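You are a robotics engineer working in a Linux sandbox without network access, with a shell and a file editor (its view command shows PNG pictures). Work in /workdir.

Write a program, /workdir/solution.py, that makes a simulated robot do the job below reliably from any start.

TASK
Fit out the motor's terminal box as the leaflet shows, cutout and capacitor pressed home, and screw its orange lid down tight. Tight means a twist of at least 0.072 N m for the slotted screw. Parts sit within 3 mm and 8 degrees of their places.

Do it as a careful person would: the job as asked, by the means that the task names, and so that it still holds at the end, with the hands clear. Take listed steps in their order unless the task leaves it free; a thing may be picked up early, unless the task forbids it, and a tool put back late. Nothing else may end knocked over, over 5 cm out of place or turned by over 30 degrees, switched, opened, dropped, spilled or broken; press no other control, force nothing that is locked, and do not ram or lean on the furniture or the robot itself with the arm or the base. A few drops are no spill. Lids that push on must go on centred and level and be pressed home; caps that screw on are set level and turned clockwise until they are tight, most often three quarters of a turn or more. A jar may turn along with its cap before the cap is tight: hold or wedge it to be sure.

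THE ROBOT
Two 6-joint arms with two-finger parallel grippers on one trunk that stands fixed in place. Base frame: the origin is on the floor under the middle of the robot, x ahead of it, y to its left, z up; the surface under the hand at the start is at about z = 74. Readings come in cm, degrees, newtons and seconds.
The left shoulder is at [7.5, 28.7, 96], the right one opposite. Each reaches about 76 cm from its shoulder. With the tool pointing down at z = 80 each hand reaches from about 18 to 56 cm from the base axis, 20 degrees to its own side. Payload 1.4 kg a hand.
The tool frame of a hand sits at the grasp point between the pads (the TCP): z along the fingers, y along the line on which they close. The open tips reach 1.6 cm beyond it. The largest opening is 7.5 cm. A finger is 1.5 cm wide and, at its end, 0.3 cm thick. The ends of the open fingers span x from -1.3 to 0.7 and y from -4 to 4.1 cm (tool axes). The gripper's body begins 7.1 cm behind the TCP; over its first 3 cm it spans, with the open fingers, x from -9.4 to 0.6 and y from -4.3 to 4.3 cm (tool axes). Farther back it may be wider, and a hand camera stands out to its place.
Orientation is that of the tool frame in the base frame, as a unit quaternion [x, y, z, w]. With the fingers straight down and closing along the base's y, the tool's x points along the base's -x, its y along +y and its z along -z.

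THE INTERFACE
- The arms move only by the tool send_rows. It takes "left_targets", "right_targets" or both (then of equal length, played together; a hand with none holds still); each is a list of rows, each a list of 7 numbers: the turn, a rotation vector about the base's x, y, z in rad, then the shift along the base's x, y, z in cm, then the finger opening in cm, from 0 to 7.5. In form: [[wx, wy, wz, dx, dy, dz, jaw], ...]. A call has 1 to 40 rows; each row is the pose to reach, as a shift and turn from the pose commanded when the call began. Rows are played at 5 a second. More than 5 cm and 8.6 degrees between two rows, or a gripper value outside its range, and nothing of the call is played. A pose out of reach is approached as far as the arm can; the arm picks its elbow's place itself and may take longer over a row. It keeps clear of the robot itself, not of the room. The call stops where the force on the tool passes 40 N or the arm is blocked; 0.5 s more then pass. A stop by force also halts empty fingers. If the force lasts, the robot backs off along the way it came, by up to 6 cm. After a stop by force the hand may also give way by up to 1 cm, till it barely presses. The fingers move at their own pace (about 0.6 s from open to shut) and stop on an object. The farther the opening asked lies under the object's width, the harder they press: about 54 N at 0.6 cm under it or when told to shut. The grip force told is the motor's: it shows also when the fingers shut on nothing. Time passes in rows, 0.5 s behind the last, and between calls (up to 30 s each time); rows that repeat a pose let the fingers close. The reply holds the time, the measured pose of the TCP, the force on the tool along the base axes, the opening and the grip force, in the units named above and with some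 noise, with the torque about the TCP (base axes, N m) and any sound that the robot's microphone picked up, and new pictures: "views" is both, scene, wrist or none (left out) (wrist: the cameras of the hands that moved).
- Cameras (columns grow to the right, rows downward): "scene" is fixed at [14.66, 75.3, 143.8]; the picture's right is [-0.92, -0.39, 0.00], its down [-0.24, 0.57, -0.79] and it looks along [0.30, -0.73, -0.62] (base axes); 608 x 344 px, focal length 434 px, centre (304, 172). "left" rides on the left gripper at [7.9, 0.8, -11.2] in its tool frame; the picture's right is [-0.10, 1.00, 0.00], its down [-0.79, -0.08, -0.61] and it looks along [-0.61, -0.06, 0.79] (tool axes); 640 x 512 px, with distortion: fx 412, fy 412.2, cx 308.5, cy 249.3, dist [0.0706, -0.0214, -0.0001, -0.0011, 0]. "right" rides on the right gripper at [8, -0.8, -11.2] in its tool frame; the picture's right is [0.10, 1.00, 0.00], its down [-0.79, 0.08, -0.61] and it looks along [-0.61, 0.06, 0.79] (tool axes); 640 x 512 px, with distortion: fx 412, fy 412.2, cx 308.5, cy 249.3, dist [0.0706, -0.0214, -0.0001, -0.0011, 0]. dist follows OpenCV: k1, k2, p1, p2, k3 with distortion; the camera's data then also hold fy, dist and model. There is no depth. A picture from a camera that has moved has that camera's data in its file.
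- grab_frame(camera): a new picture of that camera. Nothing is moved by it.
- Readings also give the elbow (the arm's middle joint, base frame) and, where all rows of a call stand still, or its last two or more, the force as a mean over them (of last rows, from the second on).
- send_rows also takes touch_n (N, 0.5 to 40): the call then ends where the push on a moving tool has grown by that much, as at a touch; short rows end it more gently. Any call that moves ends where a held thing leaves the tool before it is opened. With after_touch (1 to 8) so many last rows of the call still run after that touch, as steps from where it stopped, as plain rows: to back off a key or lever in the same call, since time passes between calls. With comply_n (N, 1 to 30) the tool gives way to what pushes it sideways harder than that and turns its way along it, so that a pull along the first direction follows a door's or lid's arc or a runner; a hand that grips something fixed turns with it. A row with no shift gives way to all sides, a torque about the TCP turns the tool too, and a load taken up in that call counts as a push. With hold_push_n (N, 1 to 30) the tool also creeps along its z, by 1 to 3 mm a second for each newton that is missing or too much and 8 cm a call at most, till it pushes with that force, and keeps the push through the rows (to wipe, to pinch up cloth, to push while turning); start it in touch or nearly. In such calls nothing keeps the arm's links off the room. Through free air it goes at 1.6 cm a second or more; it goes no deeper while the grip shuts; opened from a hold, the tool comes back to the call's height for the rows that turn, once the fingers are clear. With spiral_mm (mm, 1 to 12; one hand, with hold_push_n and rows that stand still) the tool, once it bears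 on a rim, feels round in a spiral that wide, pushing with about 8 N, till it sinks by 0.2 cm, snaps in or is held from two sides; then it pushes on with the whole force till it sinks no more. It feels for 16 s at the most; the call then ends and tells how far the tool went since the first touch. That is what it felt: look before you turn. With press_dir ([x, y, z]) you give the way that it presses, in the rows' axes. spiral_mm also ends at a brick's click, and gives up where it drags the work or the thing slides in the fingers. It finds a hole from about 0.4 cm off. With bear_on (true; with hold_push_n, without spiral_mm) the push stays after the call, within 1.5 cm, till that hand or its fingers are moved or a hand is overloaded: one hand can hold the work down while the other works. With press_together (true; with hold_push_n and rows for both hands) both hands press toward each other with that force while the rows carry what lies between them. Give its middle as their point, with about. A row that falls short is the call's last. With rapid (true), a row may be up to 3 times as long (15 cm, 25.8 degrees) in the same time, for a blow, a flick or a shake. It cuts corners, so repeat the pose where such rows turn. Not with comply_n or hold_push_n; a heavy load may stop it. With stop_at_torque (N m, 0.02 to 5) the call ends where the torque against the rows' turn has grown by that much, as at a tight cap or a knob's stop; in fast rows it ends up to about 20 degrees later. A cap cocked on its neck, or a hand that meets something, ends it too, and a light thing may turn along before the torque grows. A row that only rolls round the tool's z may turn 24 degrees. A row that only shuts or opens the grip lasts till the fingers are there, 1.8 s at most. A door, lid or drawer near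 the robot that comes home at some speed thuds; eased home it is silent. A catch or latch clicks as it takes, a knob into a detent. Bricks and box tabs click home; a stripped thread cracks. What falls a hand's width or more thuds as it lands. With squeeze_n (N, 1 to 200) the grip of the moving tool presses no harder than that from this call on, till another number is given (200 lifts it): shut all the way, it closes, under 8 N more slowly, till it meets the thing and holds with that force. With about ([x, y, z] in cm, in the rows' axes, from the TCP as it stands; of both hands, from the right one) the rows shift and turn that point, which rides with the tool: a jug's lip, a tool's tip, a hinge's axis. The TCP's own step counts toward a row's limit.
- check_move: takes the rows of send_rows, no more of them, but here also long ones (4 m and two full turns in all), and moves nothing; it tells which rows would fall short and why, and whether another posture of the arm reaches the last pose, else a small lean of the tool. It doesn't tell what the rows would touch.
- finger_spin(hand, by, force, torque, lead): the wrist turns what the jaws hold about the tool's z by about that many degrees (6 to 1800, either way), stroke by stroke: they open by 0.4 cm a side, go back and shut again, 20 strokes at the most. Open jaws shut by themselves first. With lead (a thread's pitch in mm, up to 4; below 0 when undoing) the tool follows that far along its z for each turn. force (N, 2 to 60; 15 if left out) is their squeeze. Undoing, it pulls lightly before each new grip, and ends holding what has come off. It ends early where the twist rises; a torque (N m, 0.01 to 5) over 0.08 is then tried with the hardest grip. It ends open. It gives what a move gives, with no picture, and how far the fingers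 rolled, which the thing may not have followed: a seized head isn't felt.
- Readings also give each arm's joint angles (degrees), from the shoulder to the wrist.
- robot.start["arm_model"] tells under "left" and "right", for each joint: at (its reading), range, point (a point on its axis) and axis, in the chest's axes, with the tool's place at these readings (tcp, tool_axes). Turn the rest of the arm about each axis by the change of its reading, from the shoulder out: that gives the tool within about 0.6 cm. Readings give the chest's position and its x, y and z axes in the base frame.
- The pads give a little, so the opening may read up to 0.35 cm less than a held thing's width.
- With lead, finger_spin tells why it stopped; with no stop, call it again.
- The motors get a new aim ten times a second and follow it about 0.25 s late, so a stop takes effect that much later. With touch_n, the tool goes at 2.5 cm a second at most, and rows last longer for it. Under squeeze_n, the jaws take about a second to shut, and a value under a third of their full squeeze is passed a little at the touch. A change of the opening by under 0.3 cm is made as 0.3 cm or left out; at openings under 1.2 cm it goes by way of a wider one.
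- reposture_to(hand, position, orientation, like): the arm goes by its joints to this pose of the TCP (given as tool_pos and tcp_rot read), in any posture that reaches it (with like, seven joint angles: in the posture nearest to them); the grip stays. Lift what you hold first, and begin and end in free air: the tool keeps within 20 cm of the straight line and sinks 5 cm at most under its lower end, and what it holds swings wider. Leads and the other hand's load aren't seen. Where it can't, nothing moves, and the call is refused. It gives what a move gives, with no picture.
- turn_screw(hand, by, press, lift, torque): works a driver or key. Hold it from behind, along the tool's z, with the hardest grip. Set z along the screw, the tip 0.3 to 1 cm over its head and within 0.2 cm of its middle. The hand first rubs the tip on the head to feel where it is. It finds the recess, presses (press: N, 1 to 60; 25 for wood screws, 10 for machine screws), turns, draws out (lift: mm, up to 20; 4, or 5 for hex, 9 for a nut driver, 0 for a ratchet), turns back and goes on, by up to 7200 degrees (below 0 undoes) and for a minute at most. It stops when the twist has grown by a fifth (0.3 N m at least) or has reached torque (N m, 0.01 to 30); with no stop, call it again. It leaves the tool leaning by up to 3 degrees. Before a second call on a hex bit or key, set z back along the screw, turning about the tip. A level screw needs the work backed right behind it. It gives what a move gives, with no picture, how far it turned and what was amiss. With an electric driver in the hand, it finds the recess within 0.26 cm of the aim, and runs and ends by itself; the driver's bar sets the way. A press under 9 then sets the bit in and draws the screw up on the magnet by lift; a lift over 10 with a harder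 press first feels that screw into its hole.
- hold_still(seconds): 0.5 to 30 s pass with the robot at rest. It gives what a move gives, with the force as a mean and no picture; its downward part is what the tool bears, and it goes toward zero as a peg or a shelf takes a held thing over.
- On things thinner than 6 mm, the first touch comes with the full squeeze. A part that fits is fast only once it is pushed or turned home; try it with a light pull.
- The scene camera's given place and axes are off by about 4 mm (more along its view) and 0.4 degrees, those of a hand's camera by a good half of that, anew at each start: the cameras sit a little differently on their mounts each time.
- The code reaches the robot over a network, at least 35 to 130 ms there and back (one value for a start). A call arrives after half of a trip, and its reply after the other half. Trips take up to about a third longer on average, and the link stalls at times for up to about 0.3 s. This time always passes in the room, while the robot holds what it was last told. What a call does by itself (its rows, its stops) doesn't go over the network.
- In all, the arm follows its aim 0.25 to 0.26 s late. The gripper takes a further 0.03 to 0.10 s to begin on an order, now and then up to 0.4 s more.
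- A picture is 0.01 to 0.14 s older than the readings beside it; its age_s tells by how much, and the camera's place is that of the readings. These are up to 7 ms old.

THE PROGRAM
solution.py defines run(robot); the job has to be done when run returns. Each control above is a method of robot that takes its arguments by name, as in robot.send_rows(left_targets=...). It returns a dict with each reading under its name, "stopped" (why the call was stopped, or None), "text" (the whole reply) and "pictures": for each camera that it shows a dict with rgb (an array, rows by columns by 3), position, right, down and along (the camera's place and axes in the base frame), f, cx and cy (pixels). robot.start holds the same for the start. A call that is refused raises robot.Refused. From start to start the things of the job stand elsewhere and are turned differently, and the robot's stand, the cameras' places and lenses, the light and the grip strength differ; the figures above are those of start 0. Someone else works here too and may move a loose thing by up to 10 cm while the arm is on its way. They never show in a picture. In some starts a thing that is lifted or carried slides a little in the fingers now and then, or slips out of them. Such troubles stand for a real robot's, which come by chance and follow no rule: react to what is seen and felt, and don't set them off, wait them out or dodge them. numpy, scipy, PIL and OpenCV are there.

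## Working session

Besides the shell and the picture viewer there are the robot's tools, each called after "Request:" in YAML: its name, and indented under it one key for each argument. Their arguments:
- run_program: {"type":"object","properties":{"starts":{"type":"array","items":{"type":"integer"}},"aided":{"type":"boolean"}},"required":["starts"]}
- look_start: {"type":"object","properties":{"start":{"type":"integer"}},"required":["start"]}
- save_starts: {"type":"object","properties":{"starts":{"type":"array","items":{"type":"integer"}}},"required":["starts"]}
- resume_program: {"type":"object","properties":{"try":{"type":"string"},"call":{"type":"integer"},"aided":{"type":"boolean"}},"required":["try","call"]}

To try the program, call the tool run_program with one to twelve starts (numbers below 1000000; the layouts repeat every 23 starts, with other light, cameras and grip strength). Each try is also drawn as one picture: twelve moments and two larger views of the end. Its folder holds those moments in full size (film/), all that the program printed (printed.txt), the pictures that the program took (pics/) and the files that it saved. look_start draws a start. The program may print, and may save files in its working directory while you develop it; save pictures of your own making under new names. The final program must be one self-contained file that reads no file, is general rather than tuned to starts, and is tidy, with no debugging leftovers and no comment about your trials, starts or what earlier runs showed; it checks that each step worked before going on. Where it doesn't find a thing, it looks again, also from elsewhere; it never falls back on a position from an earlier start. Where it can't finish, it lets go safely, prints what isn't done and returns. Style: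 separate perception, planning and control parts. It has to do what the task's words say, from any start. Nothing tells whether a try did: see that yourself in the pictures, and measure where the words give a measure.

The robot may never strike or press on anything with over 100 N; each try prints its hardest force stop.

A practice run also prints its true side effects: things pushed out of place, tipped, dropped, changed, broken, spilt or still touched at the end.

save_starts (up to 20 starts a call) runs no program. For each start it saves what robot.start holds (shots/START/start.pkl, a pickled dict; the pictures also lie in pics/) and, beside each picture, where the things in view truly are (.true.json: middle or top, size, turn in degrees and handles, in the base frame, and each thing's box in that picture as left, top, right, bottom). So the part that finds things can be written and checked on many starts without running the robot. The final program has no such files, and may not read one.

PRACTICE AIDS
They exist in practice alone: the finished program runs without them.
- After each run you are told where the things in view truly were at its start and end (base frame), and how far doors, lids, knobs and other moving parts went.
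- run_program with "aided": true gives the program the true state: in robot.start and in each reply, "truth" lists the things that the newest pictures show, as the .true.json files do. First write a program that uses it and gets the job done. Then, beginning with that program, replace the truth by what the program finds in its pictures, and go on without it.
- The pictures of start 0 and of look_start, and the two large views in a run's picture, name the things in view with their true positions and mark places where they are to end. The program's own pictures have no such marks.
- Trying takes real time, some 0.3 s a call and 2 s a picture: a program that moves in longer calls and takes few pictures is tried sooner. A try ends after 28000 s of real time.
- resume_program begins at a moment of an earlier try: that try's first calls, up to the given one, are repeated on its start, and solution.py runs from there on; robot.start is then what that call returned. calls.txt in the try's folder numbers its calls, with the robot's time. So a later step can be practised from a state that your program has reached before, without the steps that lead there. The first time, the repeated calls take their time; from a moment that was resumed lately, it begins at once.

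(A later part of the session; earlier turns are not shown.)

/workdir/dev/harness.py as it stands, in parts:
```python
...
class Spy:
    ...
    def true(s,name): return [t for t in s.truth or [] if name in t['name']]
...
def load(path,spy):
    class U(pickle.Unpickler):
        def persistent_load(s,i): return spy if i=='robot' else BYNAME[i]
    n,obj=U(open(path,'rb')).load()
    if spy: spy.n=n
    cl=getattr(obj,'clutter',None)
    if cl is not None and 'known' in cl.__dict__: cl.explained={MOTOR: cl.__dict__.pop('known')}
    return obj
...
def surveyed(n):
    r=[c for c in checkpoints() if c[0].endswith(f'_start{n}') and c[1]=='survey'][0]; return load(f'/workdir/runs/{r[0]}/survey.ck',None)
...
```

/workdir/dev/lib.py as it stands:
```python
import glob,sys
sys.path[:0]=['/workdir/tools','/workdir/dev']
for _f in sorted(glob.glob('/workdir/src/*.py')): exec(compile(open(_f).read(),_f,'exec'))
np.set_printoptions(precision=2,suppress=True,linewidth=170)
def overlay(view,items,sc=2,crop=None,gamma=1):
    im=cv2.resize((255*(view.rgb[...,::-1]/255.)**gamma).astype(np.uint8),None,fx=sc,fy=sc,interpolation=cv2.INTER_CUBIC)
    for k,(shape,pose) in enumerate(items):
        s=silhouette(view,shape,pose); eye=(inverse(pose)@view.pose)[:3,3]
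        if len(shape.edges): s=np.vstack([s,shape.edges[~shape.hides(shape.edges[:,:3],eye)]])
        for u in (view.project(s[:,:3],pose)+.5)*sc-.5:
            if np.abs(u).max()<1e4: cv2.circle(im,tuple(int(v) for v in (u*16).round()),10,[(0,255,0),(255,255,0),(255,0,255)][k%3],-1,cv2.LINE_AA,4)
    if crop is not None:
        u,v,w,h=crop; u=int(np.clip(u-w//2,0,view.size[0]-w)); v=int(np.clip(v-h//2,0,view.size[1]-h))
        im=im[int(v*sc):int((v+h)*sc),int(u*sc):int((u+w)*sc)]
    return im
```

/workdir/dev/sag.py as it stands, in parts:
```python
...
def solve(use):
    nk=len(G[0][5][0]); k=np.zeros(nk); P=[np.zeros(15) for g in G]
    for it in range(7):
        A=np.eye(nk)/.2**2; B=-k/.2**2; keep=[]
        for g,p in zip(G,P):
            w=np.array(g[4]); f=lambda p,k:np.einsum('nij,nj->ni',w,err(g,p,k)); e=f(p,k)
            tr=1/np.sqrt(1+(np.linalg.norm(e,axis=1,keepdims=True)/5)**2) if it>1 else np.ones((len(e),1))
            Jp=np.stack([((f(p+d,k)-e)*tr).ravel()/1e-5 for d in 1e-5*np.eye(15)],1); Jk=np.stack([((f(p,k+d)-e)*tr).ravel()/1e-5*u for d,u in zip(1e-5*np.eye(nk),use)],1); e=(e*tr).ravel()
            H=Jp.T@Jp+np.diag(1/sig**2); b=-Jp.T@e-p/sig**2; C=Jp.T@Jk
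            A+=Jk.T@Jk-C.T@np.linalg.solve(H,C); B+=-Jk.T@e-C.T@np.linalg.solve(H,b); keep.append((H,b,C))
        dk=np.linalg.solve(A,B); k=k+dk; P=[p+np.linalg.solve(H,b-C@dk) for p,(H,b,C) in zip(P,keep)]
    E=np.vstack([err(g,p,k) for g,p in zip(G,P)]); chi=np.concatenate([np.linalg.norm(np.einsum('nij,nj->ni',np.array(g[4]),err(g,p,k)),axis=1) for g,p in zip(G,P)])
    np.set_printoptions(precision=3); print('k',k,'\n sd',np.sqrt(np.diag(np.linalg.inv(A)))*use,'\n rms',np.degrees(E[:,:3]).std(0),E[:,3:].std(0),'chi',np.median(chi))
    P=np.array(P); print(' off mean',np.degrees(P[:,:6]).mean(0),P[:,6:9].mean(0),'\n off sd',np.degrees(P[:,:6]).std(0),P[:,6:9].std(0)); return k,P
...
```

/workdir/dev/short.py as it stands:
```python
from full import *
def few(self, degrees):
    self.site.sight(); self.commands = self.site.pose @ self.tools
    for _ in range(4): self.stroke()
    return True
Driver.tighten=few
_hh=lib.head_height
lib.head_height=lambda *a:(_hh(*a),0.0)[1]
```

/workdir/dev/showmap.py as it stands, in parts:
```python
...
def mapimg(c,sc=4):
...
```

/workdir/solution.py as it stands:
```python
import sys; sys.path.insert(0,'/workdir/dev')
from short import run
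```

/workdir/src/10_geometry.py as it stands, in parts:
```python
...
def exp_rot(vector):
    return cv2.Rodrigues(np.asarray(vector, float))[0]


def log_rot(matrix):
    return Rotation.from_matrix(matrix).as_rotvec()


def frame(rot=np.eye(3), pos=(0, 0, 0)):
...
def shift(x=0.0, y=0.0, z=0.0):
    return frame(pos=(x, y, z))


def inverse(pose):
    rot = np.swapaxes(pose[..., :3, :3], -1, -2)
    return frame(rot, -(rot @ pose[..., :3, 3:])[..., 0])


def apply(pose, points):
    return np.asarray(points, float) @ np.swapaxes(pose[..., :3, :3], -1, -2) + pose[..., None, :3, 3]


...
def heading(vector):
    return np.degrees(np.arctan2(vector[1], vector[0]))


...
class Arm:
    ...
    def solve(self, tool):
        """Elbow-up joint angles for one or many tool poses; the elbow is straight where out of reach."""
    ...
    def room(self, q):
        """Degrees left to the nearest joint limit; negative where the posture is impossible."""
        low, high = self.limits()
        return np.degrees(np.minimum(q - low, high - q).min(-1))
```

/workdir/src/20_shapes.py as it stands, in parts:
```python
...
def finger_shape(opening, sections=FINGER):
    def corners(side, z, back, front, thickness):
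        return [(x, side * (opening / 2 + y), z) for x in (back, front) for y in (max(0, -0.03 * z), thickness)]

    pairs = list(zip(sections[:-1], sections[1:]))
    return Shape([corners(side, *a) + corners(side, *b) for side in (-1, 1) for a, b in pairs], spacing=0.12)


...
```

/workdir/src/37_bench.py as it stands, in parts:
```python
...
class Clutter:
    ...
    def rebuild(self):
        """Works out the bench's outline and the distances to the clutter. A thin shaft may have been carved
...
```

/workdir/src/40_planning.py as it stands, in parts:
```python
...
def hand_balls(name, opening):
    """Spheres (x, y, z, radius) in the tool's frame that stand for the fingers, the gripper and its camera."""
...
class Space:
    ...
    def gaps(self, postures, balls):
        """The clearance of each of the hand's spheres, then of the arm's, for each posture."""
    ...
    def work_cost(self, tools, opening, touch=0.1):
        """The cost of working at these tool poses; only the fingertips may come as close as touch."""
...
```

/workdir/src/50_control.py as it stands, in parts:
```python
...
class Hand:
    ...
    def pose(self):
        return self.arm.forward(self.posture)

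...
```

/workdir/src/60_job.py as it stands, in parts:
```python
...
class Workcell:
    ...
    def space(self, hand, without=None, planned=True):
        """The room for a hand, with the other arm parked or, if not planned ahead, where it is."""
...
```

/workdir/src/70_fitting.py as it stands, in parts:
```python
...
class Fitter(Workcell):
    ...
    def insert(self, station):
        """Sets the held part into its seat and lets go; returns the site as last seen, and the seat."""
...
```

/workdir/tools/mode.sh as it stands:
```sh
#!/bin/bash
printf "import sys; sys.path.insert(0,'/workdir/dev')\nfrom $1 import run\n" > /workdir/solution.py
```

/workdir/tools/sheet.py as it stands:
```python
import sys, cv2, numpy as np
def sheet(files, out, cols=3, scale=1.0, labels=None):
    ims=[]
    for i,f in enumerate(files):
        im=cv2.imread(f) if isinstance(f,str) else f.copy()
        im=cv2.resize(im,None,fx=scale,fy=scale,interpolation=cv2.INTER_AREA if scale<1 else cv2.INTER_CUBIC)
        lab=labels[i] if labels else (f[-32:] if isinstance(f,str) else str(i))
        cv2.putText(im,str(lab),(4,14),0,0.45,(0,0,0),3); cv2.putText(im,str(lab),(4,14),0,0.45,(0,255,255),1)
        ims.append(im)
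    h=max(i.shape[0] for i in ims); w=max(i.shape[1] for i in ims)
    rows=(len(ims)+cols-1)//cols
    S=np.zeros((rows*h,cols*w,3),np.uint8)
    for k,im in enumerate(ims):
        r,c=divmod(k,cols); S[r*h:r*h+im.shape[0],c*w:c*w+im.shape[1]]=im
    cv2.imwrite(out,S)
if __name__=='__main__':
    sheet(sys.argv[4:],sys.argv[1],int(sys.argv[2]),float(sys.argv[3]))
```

View /workdir/shots/8/pics/000_scene.png

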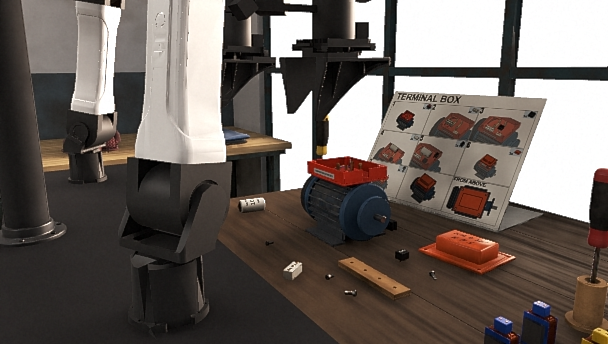

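```bash
cd /workdir/dev; cat > /tmp/t.py <<'E'
import sys; sys.path.insert(0,'/workdir/dev')
from harness import *
for s in (8,11,6):
    c=surveyed(s); print(s,c.box[:3,3].round(1),heading(c.box[:3,0]).round(1))
    for t in c.loose: print('  ',t.part.name,t.pose[:3,3].round(1),'rest',t.rest,'x',t.pose[:3,0].round(2),'z',t.pose[:3,2].round(2),'box',apply(inverse(c.box),[t.pose[:3,3]])[0].round(1))
E
python /tmp/t.py; cat showmap.py
```

```text
8 [50.4  5.  88.6] 0.1
   screw [33.8  7.1 74.5] rest 0 x [-0.15 -0.04 -0.99] z [-0.95 -0.25  0.16] box [-16.6   2.1 -14.1]
   thermal cutout [ 50.5 -11.8  75.2] rest 0 x [-0.11  0.99  0.  ] z [0. 0. 1.] box [  0.1 -16.8 -13.3]
   screw [ 35.7 -17.9  74.5] rest 0 x [ 0.09 -0.13 -0.99] z [ 0.58 -0.8   0.16] box [-14.7 -22.8 -14.1]
   capacitor [40.  28.6 75.4] rest 0 x [-0.11 -0.99  0.  ] z [0. 0. 1.] box [-10.4  23.7 -13.1]
   screw [ 35.6 -11.2  74.5] rest 0 x [-0.14 -0.07 -0.99] z [-0.9  -0.41  0.16] box [-14.8 -16.1 -14.1]
   grommet [60.   2.1 74.9] rest 0 x [0.03 1.   0.  ] z [0. 0. 1.] box [  9.6  -2.9 -13.7]
   terminal block [31.5 -6.8 74.7] rest 0 x [-0.58  0.81  0.  ] z [0. 0. 1.] box [-18.9 -11.8 -13.9]
   screw [ 50.6 -19.2  74.5] rest 0 x [ 0.07  0.14 -0.99] z [0.45 0.88 0.16] box [  0.1 -24.2 -14.1]
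   lid [ 61.5 -16.5  74.4] rest 0 x [0.99 0.11 0.  ] z [0. 0. 1.] box [ 11.  -21.5 -14.2]
11 [ 42.9 -28.6  88.6] -44.2
   screw [ 34.4 -10.8  74.5] rest 0 x [-0.14 -0.06 -0.99] z [-0.92 -0.37  0.16] box [-18.4   6.8 -14.1]
   terminal block [ 29.9 -23.6  74.7] rest 0 x [0.07 1.   0.  ] z [0. 0. 1.] box [-12.7  -5.5 -13.9]
   screw [ 48.7 -40.8  74.5] rest 0 x [ 0.06  0.14 -0.99] z [0.41 0.9  0.16] box [ 12.7  -4.7 -14.1]
   lid [ 32.5 -48.7  74.4] rest 0 x [-0.84  0.54  0.  ] z [0. 0. 1.] box [  6.6 -21.7 -14.2]
   screw [ 54.  -32.5  74.5] rest 0 x [ 0.16 -0.02 -0.99] z [ 0.98 -0.12  0.16] box [ 10.7   5.  -14.1]
   grommet [ 17.4 -27.   74.9] rest 0 x [-0.14  0.99  0.  ] z [0. 0. 1.] box [-19.4 -16.7 -13.7]
   capacitor [54.3 -8.1 75.4] rest 0 x [-0.16 -0.99  0.  ] z [0. 0. 1.] box [ -6.1  22.6 -13.1]
   screw [ 17.6 -36.4  74.5] rest 0 x [ 0.12  0.1  -0.99] z [0.78 0.6  0.16] box [-12.7 -23.3 -14.1]
   thermal cutout [53.6  1.2 75.2] rest 0 x [0.84 0.54 0.  ] z [0. 0. 1.] box [-13.   28.8 -13.3]
6 [50.5 -5.  88.6] 0.1
   screw [39.9  2.1 74.5] rest 0 x [ 0.1   0.12 -0.99] z [0.61 0.77 0.16] box [-10.6   7.2 -14.1]
   screw [ 50.1 -38.6  74.5] rest 0 x [ 0.13 -0.09 -0.99] z [ 0.8  -0.58  0.16] box [ -0.4 -33.5 -14.1]
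   terminal block [ 38.4 -10.7  74.7] rest 0 x [-0.95  0.3   0.  ] z [0. 0. 1.] box [-12.1  -5.6 -13.9]
   thermal cutout [55.2 27.9 75.2] rest 0 x [-0.67  0.74  0.  ] z [0. 0. 1.] box [  4.8  32.9 -13.3]
   screw [65.1 -4.8 74.5] rest 0 x [ 0.09  0.13 -0.99] z [0.57 0.81 0.16] box [ 14.6   0.3 -14.1]
   grommet [33.3 11.2 74.9] rest 0 x [ 1.   -0.05  0.  ] z [0. 0. 1.] box [-17.2  16.3 -13.7]
   screw [ 36.2 -24.   74.5] rest 0 x [-0.05  0.15 -0.99] z [-0.31  0.94  0.16] box [-14.4 -18.9 -14.1]
   capacitor [44.6 15.3 75.4] rest 0 x [ 0.53 -0.85  0.  ] z [0. 0. 1.] box [ -5.9  20.3 -13.1]
   lid [ 54.2 -25.   74.4] rest 0 x [-0.04  1.    0.  ] z [0. 0. 1.] box [  3.6 -19.9 -14.2]
from harness import *
from sheet import sheet
def mapimg(c,sc=4):
    K=c.clutter; H=(K.field==0).sum(2); im=np.zeros(H.shape+(3,),np.uint8); im[K.top]=(90,110,130); im[K.bare>0]=(150,190,210)
    im[H>0]=cv2.applyColorMap((H*9).astype(np.uint8),cv2.COLORMAP_JET)[H>0]; im[K.known]=im[K.known]//2+60
    im=cv2.resize(im[::-1,::-1],None,fx=sc,fy=sc,interpolation=cv2.INTER_NEAREST); n=len(H)
    px=lambda p:(int((n-.5-(p[1]-K.cells[0,0,1]))*sc),int((n-.5-(p[0]-K.cells[0,0,0]))*sc))
    for t in getattr(c,'truth',[]):
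        r=cv2.boxPoints(((0,0),tuple(t['size'][:2]),t['yaw']))+t['centre'][:2]; cv2.polylines(im,[np.array([px(p) for p in r])],True,(255,255,255) if any(k in t['name'] for k in('leaflet','driver','motor')) else (0,0,0),1)
    for b in ARM_BASE.values(): cv2.circle(im,px(b),5,(0,255,0),-1)
    return im
if __name__=='__main__': sheet([mapimg(surveyed(s)) for s in eval(sys.argv[1])],'tmp/a.png',3)
```

```bash
cd /workdir/dev; cat > t5.py <<'E'
from harness import *
from sheet import sheet
rng=np.random.default_rng(0)
def tools_at(n):
    slant,around,spin=75*np.sqrt(rng.random(n)),*rng.uniform(0,360,(2,n))
    R=rz(around)@ry(180-slant)@rz(spin-around)
    pts=finger_shape(0).points
    low=(R[:,2,:]@pts.T).argmin(1)
    tip=pts[low]
    return frame(R,-np.einsum('nij,nj->ni',R,tip)),slant
ims=[]
for s,k,pos in ((8,GROMMET,(60,2)),(11,SCREW,(54,-32.5)),(11,SCREW,(17.6,-36.4)),(6,SCREW,(65,-4.8))):
    c=surveyed(s); c.__class__=Job; c.clutter.rebuild()
    th=min((t for t in c.loose if t.part is k),key=lambda t:np.linalg.norm(t.pose[:2,3]-pos))
    if k is SCREW: c.loose=[t for t in c.loose if t.part is SCREW]; c.placed=[(LID,np.eye(4))]
    else: c.loose=[t for t in c.loose if t.part in (SCREW,LID,GROMMET)]
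    T,slant=tools_at(6000)
    print(s,k.name,th.pose[:2,3])
    for h in c.usable:
        sp=c.space(h,th); rows=[]
        for dx in (4,2,0,-2,-4):
            row=[]
            for dy in (4,2,0,-2,-4):
                cost=sp.work_cost(shift(th.pose[0,3]+dx,th.pose[1,3]+dy,TABLE_Z+0.3)@T,0.0,0.1)
                ok=np.isfinite(cost); row.append(f'{ok.sum():4d}/{slant[ok].min() if ok.any() else 0:2.0f}')
            rows.append(' '.join(row))
        if any(int(x.split('/')[0]) for r in rows for x in r.replace('/ ','/').split()): print(' ',h.name); print('\n'.join(rows))
E
time python t5.py
```

```text
8 grommet [60.03  2.05]
  left
   7/26    3/26    1/49    0/ 0    0/ 0
   1/56    0/ 0    0/ 0    0/ 0    0/ 0
   0/ 0    0/ 0    0/ 0    0/ 0    0/ 0
   0/ 0    0/ 0    0/ 0    0/ 0    0/ 0
   0/ 0    0/ 0    0/ 0    0/ 0    0/ 0
  right
   0/ 0    0/ 0    0/ 0    0/ 0    2/46
   0/ 0    0/ 0    0/ 0    1/49    9/42
   0/ 0    0/ 0    0/ 0    1/52    2/43
   0/ 0    0/ 0    0/ 0    1/51    3/41
   0/ 0    0/ 0    0/ 0    0/ 0    1/39
11 screw [ 54.   -32.46]
  right
   0/ 0    0/ 0    0/ 0    0/ 0    0/ 0
   0/ 0    0/ 0    0/ 0    0/ 0    1/33
   0/ 0    0/ 0    0/ 0    0/ 0    3/32
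   0/ 0    0/ 0    0/ 0    4/22    9/ 9
   0/ 0    0/ 0    0/ 0    1/49    6/10
11 screw [ 17.55 -36.43]
  right
  47/10    4/18    0/ 0    0/ 0  136/ 8
  33/22   23/24    0/ 0    0/ 0    0/ 0
  13/29    6/34    0/ 0    0/ 0    0/ 0
   1/44    0/ 0    0/ 0    0/ 0    0/ 0
   0/ 0    0/ 0    0/ 0    0/ 0    0/ 0
6 screw [65.09 -4.76]
  left
   3/50    2/50    0/ 0    0/ 0    0/ 0
   2/47    0/ 0    0/ 0    0/ 0    0/ 0
   4/43    1/48    0/ 0    0/ 0    0/ 0
   0/ 0    0/ 0    0/ 0    0/ 0    0/ 0
   0/ 0    0/ 0    0/ 0    0/ 0    0/ 0
  right
   0/ 0    0/ 0    0/ 0    0/ 0    0/ 0
   0/ 0    0/ 0    2/40    5/32    7/28
   0/ 0    0/ 0    0/ 0    2/35    4/35
   0/ 0    0/ 0    0/ 0    1/48    3/37
   0/ 0    0/ 0    0/ 0    0/ 0    4/50
real	1m5.075s
user	1m18.715s
sys	0m0.728s
```

```bash
cd /workdir/dev; cat > /tmp/t.py <<'E'
import sys; sys.path.insert(0,'/workdir/dev'); sys.path.insert(0,'/workdir/tools')
from showmap import *
ims=[]
for s in (8,11):
    c=surveyed(s); c.clutter.rebuild(); im=mapimg(c,6); ims.append(im)
    print(s,[(t['name'][:22],np.round(t['centre']).tolist(),np.round(t['size']).tolist(),round(t['yaw'])) for t in {t['name']:t for t in c.truth}.values() if not any(k in t['name'] for k in('screw_','grommet','cutout','block','capac'))])
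sheet(ims,'/workdir/tmp/a.png',2)
E
python /tmp/t.py; sed -n '/^class Clutter/,/^class Thing/p' ../src/37_bench.py | head -100
```

```text
class Clutter:
    """A map of the bench: where bare wood was seen, and how high unknown things may stand everywhere else."""

    def __init__(self, box, radius=62):
        self.steps = np.stack(np.meshgrid(*[np.arange(-radius, radius + 1)] * 2, 0, indexing="ij"), -1)[:, :, 0]
        self.pose, self.extent = shift(*box[:2, 3], TABLE_Z), np.array([radius, radius, TALLEST])
        self.cells = apply(self.pose, self.steps)
        self.free = np.zeros((TALLEST, *self.cells.shape[:2]), bool)
        self.bare, self.leaflet, self.slack = self.free[0].copy(), None, 0.0
        self.explained = {MOTOR: self.footprint(MOTOR, box, 3), PLATFORM: self.footprint(PLATFORM, np.eye(4), 1)}

    @property
    def known(self):
        """The places of the things that are known by themselves, and therefore left off the map."""
        return np.any(list(self.explained.values()), 0)

    def carve(self, view):
        """Marks the places as free beyond which the picture shows wood."""
        inner = cv2.distanceTransform(np.pad(tones(view).wood, 1).astype(np.uint8), cv2.DIST_L2, 3)[1:-1, 1:-1]
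        for level, free in enumerate(self.free):
            wanted = ~free & ~self.bare
            local = apply(inverse(view.pose), self.cells[wanted] + level * Z)
            pixels, depth = view.lens(local), local[:, 2]
            room = view.lookup(inner, pixels) * view.inside(pixels) * depth / view.focal[0]
            free[wanted] = (room > 0.25 + 0.012 * depth) & (depth > 3) & (depth < 75)
            self.bare = self.free[0].copy()

    def footprint(self, shape, pose, margin=2):
        mask = np.zeros(self.bare.shape, np.uint8)
        fill_hull(mask, (apply(pose, shape.points) - self.cells[0, 0])[:, 1::-1])
        return grown(mask, margin)

    def find_leaflet(self):
        """The pose of the leaflet's straight foot, which has bare wood before it and none behind; or None."""
        empty = (grown(grown(self.bare, 1), -1) | self.known | ~self.top).astype(np.float32)
        kernel = np.repeat(np.r_[[0.5] * 2, [-1.0] * 6][:, None], LEAFLET_WIDTH - 3, 1) / (LEAFLET_WIDTH - 3)
        middle, options = len(empty) // 2, [(0.5, None)]
        for turn in rz(heading(self.pose[:2, 3]) + np.arange(-60, 60, 1.5)):
            turned = ndimage.map_coordinates(empty, np.moveaxis(self.steps @ turn.T + middle, -1, 0)[:2], order=1, cval=1)
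            score = cv2.filter2D(turned, -1, kernel, anchor=(kernel.shape[1] // 2, 2))
            _, merit, _, (aside, back) = cv2.minMaxLoc(score[middle + 8 : middle + 40, middle - 30 : middle + 30])
            options.append((merit, self.pose @ frame(turn) @ shift(back + 8, aside - 30)))
        return max(options, key=first)[1]

    def rebuild(self):
        """Works out the bench's outline and the distances to the clutter. A thin shaft may have been carved
        away, so whatever is not low counts up to where a long stretch was seen to be free."""
        self.top = convex_outline(grown(grown(self.bare, -1), 1), 1.0)
        stretches = np.array([self.free[level : level + 8].all(0) for level in range(TALLEST - 8)])
        low, high = (np.where(free.any(0), free.argmax(0), TALLEST) for free in (self.free, stretches))
        height = np.where(grown(self.top, -1) & ~self.known, np.where(low > 5, high, low), 0)
        tall = grown(grown(height > 13, -1), 2)
        height = np.where(tall, TALLEST, np.where(height > 1, np.clip(np.where(height > 13, low, height) - 2, 2, 11), 0))
        self.leaflet = self.find_leaflet() if self.leaflet is None else self.leaflet
        if self.leaflet is not None:
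            back, aside, _ = np.moveaxis(apply(inverse(self.leaflet), self.cells), -1, 0)
            card, beside = np.clip(LEAFLET_SLOPE * (back + 1.5), 2, TALLEST), np.abs(aside) - LEAFLET_WIDTH / 2
            height = np.where((back > -2) & (beside < 3), np.minimum(height, card), height)
            height = np.where((back > 0) & (back < 20) & (beside < 0), card, height)
        self.field = ndimage.distance_transform_edt(np.arange(TALLEST + 12) >= height[..., None]).astype(np.float32)

    def distance(self, points):
        return ndimage.map_coordinates(self.field, (points - self.cells[0, 0]).T, order=1, mode="nearest") + self.slack

    def cell(self, places):
        return tuple(np.clip(np.round(places - self.cells[0, 0])[..., :2], 0, len(self.bare) - 1).astype(int).T)

    def on_top(self, place):
        return grown(self.top, 2)[self.cell(place)]

    def bare_around(self, places, radius):
        return grown(grown(grown(self.bare, 1), -1) | (self.known & self.top), -radius)[self.cell(places)]


class Spot:
    """A patch in one picture that might be a part: its place on the bench and its area in square cm."""

    def __init__(self, view, place, area, clearness):
        self.view, self.place, self.area, self.clearness = view, place, area, clearness


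def off_bench(view, box):
    """The pixels that show the hand, the motor or what is beyond the bench."""
    ahead = apply(inverse(view.pose), [box[:3, 3] - 7 * Z])[0, 2] > 0
    return view.blind | tones(view).beyond | (view.paint(MOTOR, box, 4) & ahead)


def find_spots(view, box):
    """The grey or orange patches of a picture that have wood around them."""
    tone, hidden, spots = tones(view), off_bench(view, box), []
    for region, level, areas in ((tone.grey, 0.6, (0.25, 30)), (redness(view), 1.5, (35, 260))):
        count, labels, stats, centres = cv2.connectedComponentsWithStats(((region > 0.5) & ~hidden).astype(np.uint8))
        places = view.on_level(centres, TABLE_Z + level)
        distances = np.linalg.norm(places - view.pose[:3, 3], axis=1)
        depths = np.maximum(apply(inverse(view.pose), places)[:, 2], 1)
        area = stats[:, cv2.CC_STAT_AREA] * depths**3 / distances / view.focal.prod()
        for label in np.flatnonzero((area > areas[0]) & (area < areas[1]) & (distances < 65)):
            width = int(0.5 * view.focal[0] / distances[label]) + 1
            patch = np.pad(labels == label, 2 * width)
            ring = grown(patch, 2 * width) & ~grown(patch, width)Traceback (most recent call last):
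  File "/tmp/t.py", line 6, in <module>
    print(s,[(t['name'][:22],np.round(t['centre']).tolist(),np.round(t['size']).tolist(),round(t['yaw'])) for t in {t['name']:t for t in c.truth}.values() if not any(k in t['name'] for k in('screw_','grommet','cutout','block','capac'))])
                                                                                                                                         ^^^^^^^
AttributeError: 'Job' object has no attribute 'truth'
```

View /workdir/tmp/a.png

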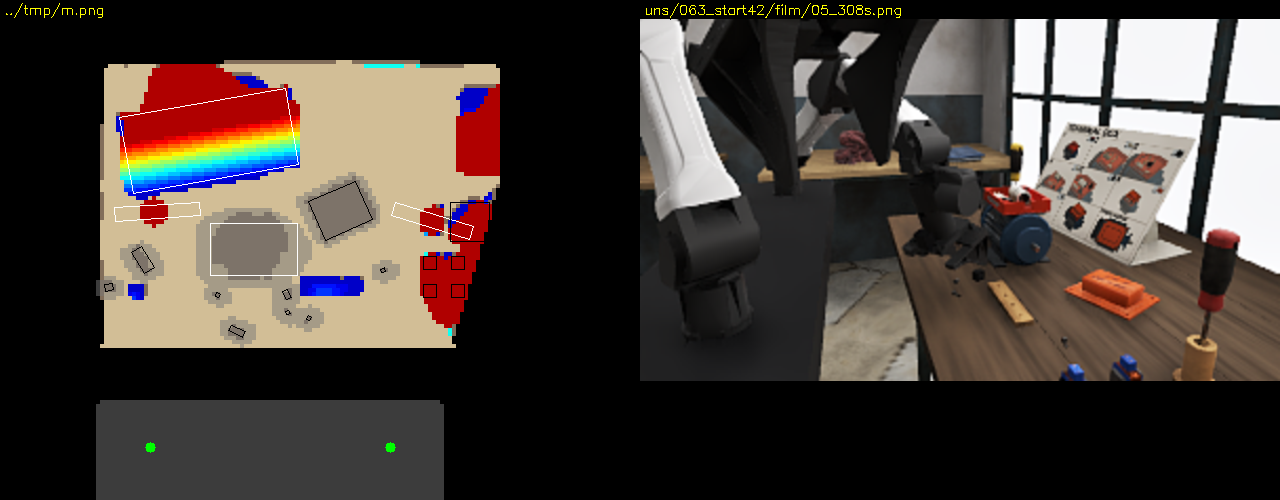

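```bash
cd /workdir/dev; cat > /tmp/t.py <<'E'
import sys; sys.path.insert(0,'/workdir/dev'); sys.path.insert(0,'/workdir/tools')
from showmap import *
ims=[]
for s in (8,11):
    c=surveyed(s); c.clutter.rebuild(); c.truth=[]
    for f in glob.glob(f'/workdir/shots/{s}/pics/*.true.json'):
        d=json.load(open(f)); c.truth+=d if isinstance(d,list) else d.get('things',d.get('truth'))
    im=mapimg(c,5); ims.append(im)
    print(s,[(t['name'][:22],np.round(t['centre']).tolist(),np.round(t['size']).tolist(),round(t['yaw'])) for t in {t['name']:t for t in c.truth}.values() if not any(k in t['name'] for k in('screw_','grommet','cutout','block','capac'))])
sheet(ims,'/workdir/tmp/a.png',2)
E
python /tmp/t.py
```

```text
8 [('hooded box lid', [62.0, -16.0, 76.0], [13.0, 10.0, 3.0], -84), ('slotted screw', [50.0, -20.0, 74.0], [1.0, 1.0, 2.0], -171), ('open pump motor', [50.0, 4.0, 81.0], [22.0, 13.0, 15.0], -90), ('blue wound pole', [47.0, -40.0, 77.0], [3.0, 3.0, 6.0], 0), ('cross screwdriver', [58.0, -40.0, 85.0], [20.0, 3.0, 3.0], -107), ('flat screwdriver', [60.0, 28.0, 85.0], [21.0, 3.0, 3.0], -86), ('yellow wound pole', [47.0, -47.0, 77.0], [3.0, 3.0, 6.0], 0)]
11 [('hooded box lid', [32.0, -48.0, 76.0], [13.0, 10.0, 3.0], 57), ('slotted screw', [35.0, -11.0, 74.0], [1.0, 1.0, 2.0], 75), ('open pump motor', [42.0, -29.0, 81.0], [22.0, 13.0, 15.0], -135), ('cross screwdriver', [16.0, -66.0, 85.0], [20.0, 3.0, 3.0], -152), ('leaflet', [57.0, -54.0, 87.0], [42.0, 19.0, 26.0], -127)]
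```

View /workdir/tmp/a.png

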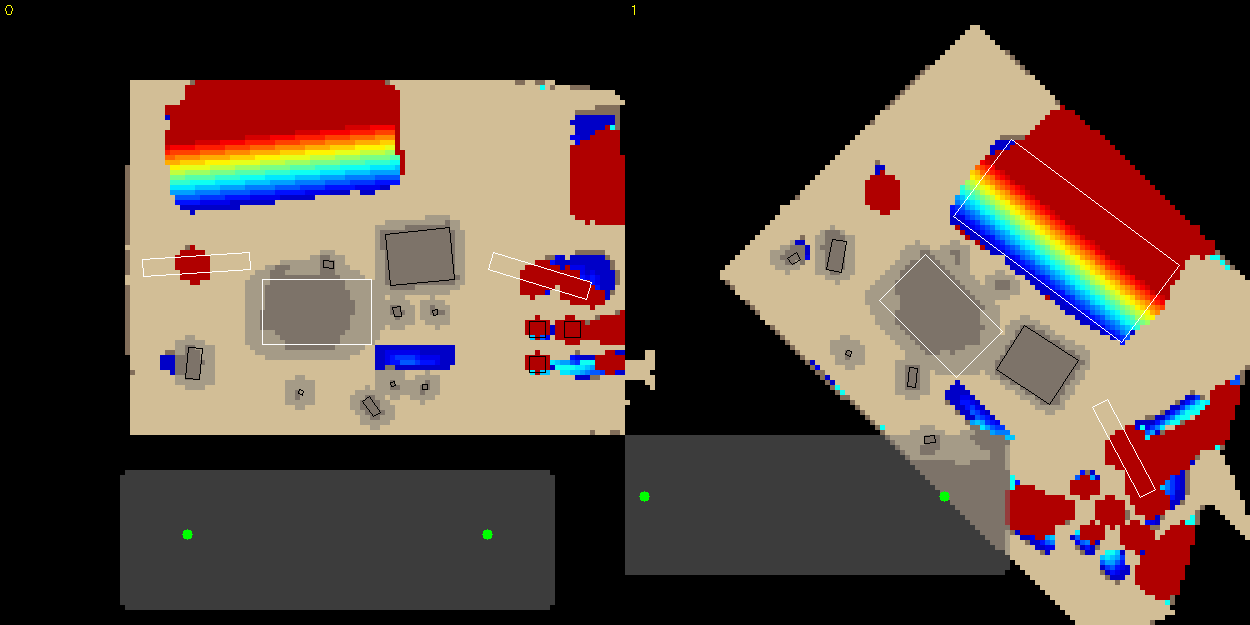

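```bash
cd /workdir/dev; cat > t5.py <<'E'
from harness import *
rng=np.random.default_rng(0)
def margins(sp,V,place,opening):
    R=exp_rot(V)@DOWN
    pts=finger_shape(opening).points
    tip=pts[(R[:,2,:]@pts.T).argmin(1)]
    T=frame(R,place-np.einsum('nij,nj->ni',R,tip))
    q=sp.arm.solve(T); room=sp.arm.room(q)
    balls=hand_balls(sp.name,opening); m=np.minimum((room-3)/3,0.0)*1.0-10*(room<3); who=np.full(len(V),-1)
    ok=np.flatnonzero(room>3)
    if len(ok):
        g=sp.gaps(q[ok],balls)+np.r_[np.interp(balls[:,2],(-2,.5),(0,1)),np.zeros(10)]; m[ok]=g.min(1); who[ok]=g.argmin(1)
    return m,who,T,q,balls
def best(sp,place,opening):
    n=2500; slant,around,spin=80*np.sqrt(rng.random(n)),*rng.uniform(0,360,(2,n))
    V=log_rot(rz(around)@ry(180-slant)@rz(spin-around)@DOWN.T)
    for sg in (.12,.05,.02,0):
        m,who,T,q,balls=margins(sp,V,place,opening); k=np.argsort(-m)[:25]
        if sg: V=np.vstack([V[k],np.repeat(V[k],14,0)+rng.normal(0,sg,(350,3))])
    k=k[0]; w=who[k]
    return f"{m[k]:.1f} {'arm'+str(w-len(balls)) if w>=len(balls) else balls[w,:3].round().astype(int)} z{T[k,:3,2].round(1)} x{T[k,:3,0].round(1)} q{np.degrees(q[k]).round().astype(int)}"
if __name__=='__main__':
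  for s,k,pos in ((8,GROMMET,(60,2)),(11,SCREW,(54,-32.5)),(11,SCREW,(17.6,-36.4)),(6,SCREW,(65,-4.8))):
    c=surveyed(s); c.__class__=Job; c.clutter.rebuild()
    th=min((t for t in c.loose if t.part is k),key=lambda t:np.linalg.norm(t.pose[:2,3]-pos))
    if k is SCREW: c.loose=[t for t in c.loose if t.part is SCREW]; c.placed=[(LID,np.eye(4))]
    else: c.loose=[t for t in c.loose if t.part in (SCREW,LID,GROMMET)]
    print(s,k.name,th.pose[:2,3])
    for h in c.usable:
        for o in (0,7.5):
            r=best(c.space(h,th),np.array([*th.pose[:2,3],TABLE_Z+.2]),o)
            if not r.startswith('-1'): print(' ',h.name,o,r)
E
time python t5.py
```

```text
8 grommet [60.03  2.05]Traceback (most recent call last):
  File "/workdir/dev/t5.py", line 31, in <module>
    r=best(c.space(h,th),np.array([*th.pose[:2,3],TABLE_Z+.2]),o)
  File "/workdir/dev/t5.py", line 18, in best
    m,who,T,q,balls=margins(sp,V,place,opening); k=np.argsort(-m)[:25]
                    ~~~~~~~^^^^^^^^^^^^^^^^^^^^
  File "/workdir/dev/t5.py", line 4, in margins
    R=exp_rot(V)@DOWN
      ~~~~~~~^^^
  File "/workdir/src/10_geometry.py", line 49, in exp_rot
    return cv2.Rodrigues(np.asarray(vector, float))[0]
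           ~~~~~~~~~~~~~^^^^^^^^^^^^^^^^^^^^^^^^^^^
cv2.error: OpenCV(4.12.0) /io/opencv/modules/calib3d/src/calibration_base.cpp:131: error: (-2:Unspecified error) in function 'void cv::Rodrigues(cv::InputArray, cv::OutputArray, cv::OutputArray)'
> Input matrix must be 1x3 or 3x1 for a rotation vector, or 3x3 for a rotation matrix:
>     '((srcSz == Size(3, 1) || srcSz == Size(1, 3)) && srccn == 1) || (srcSz == Size(1, 1) && srccn == 3) || (srcSz == Size(3, 3) && srccn == 1)'
> where
>     'srcSz' is [3 x 2500]


real	0m0.588s
user	0m0.670s
sys	0m0.105s
```

```bash
cd /workdir/dev; sed -i 's/R=exp_rot(V)@DOWN/R=Rotation.from_rotvec(V).as_matrix()@DOWN/' t5.py; time python t5.py
```

```text
8 grommet [60.03  2.05]
  left 0 -0.8 [  9   1 -12] z[ 0.1 -0.8 -0.5] x[-0.7  0.3 -0.7] q[-15  82  34  32 -52 -15]
  left 7.5 0.1 [-3 -5 -6] z[ 0.1 -0.8 -0.6] x[ 0.1  0.6 -0.8] q[-17  83  28  38 -46 -60]
  right 0 0.9 [  9  -1 -12] z[ 0.2  0.8 -0.5] x[-0.9  0.1 -0.4] q[ 17  89  30  17  47 -28]
  right 7.5 0.3 [-1  5 -6] z[ 0.2  0.9 -0.3] x[-0.9  0.  -0.4] q[ 16  85  40   1  58 -35]
11 screw [ 54.   -32.46]
  right 0 0.9 [ 0 -3 -8] z[ 0.3  0.5 -0.8] x[0.5 0.7 0.6] q[ -18   52   96   21   32 -110]
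  right 7.5 0.2 [-1  5 -6] z[ 0.7  0.3 -0.6] x[-0.6 -0.3 -0.8] q[-13  43 114 -23  26  28]
11 screw [ 17.55 -36.43]
  right 0 0.4 [ 0  3 -8] z[-0.4 -0.5 -0.7] x[-0.5 -0.6  0.7] q[ 16  42 138  36 -22  28]
  right 7.5 0.6 arm0 z[-0.2 -0.7 -0.7] x[-0.9 -0.1  0.4] q[ 10  34 142  32 -38  -2]
6 screw [65.09 -4.76]
  left 0 0.8 [ -4   0 -17] z[ 0.3 -0.7 -0.6] x[-0.1  0.7 -0.7] q[-26  84  28  25 -27 -40]
  left 7.5 1.0 [0 4 1] z[ 0.6 -0.5 -0.6] x[-0.4  0.5 -0.8] q[-26  80  35  16 -11 -17]
  right 0 1.3 [0 0 1] z[ 0.3  0.7 -0.7] x[ 0.1 -0.7 -0.7] q[16 83 28 35 37 59]
  right 7.5 0.9 [ 0 -4 -2] z[ 0.2  0.9 -0.5] x[ 0.6 -0.5 -0.6] q[13 83 32 25 52 86]
real	0m5.264s
user	0m5.502s
sys	0m0.144s
```

```bash
cd /workdir/dev; python -c "import lib; print('ok')"; cd ..; tools/mode.sh full; cat solution.py; df -h /workdir | tail -1; du -sh runs
```

```text
ok
import sys; sys.path.insert(0,'/workdir/dev')
from full import run
/dev/vda        252G   14G   69G  17% /
12G	runs
```

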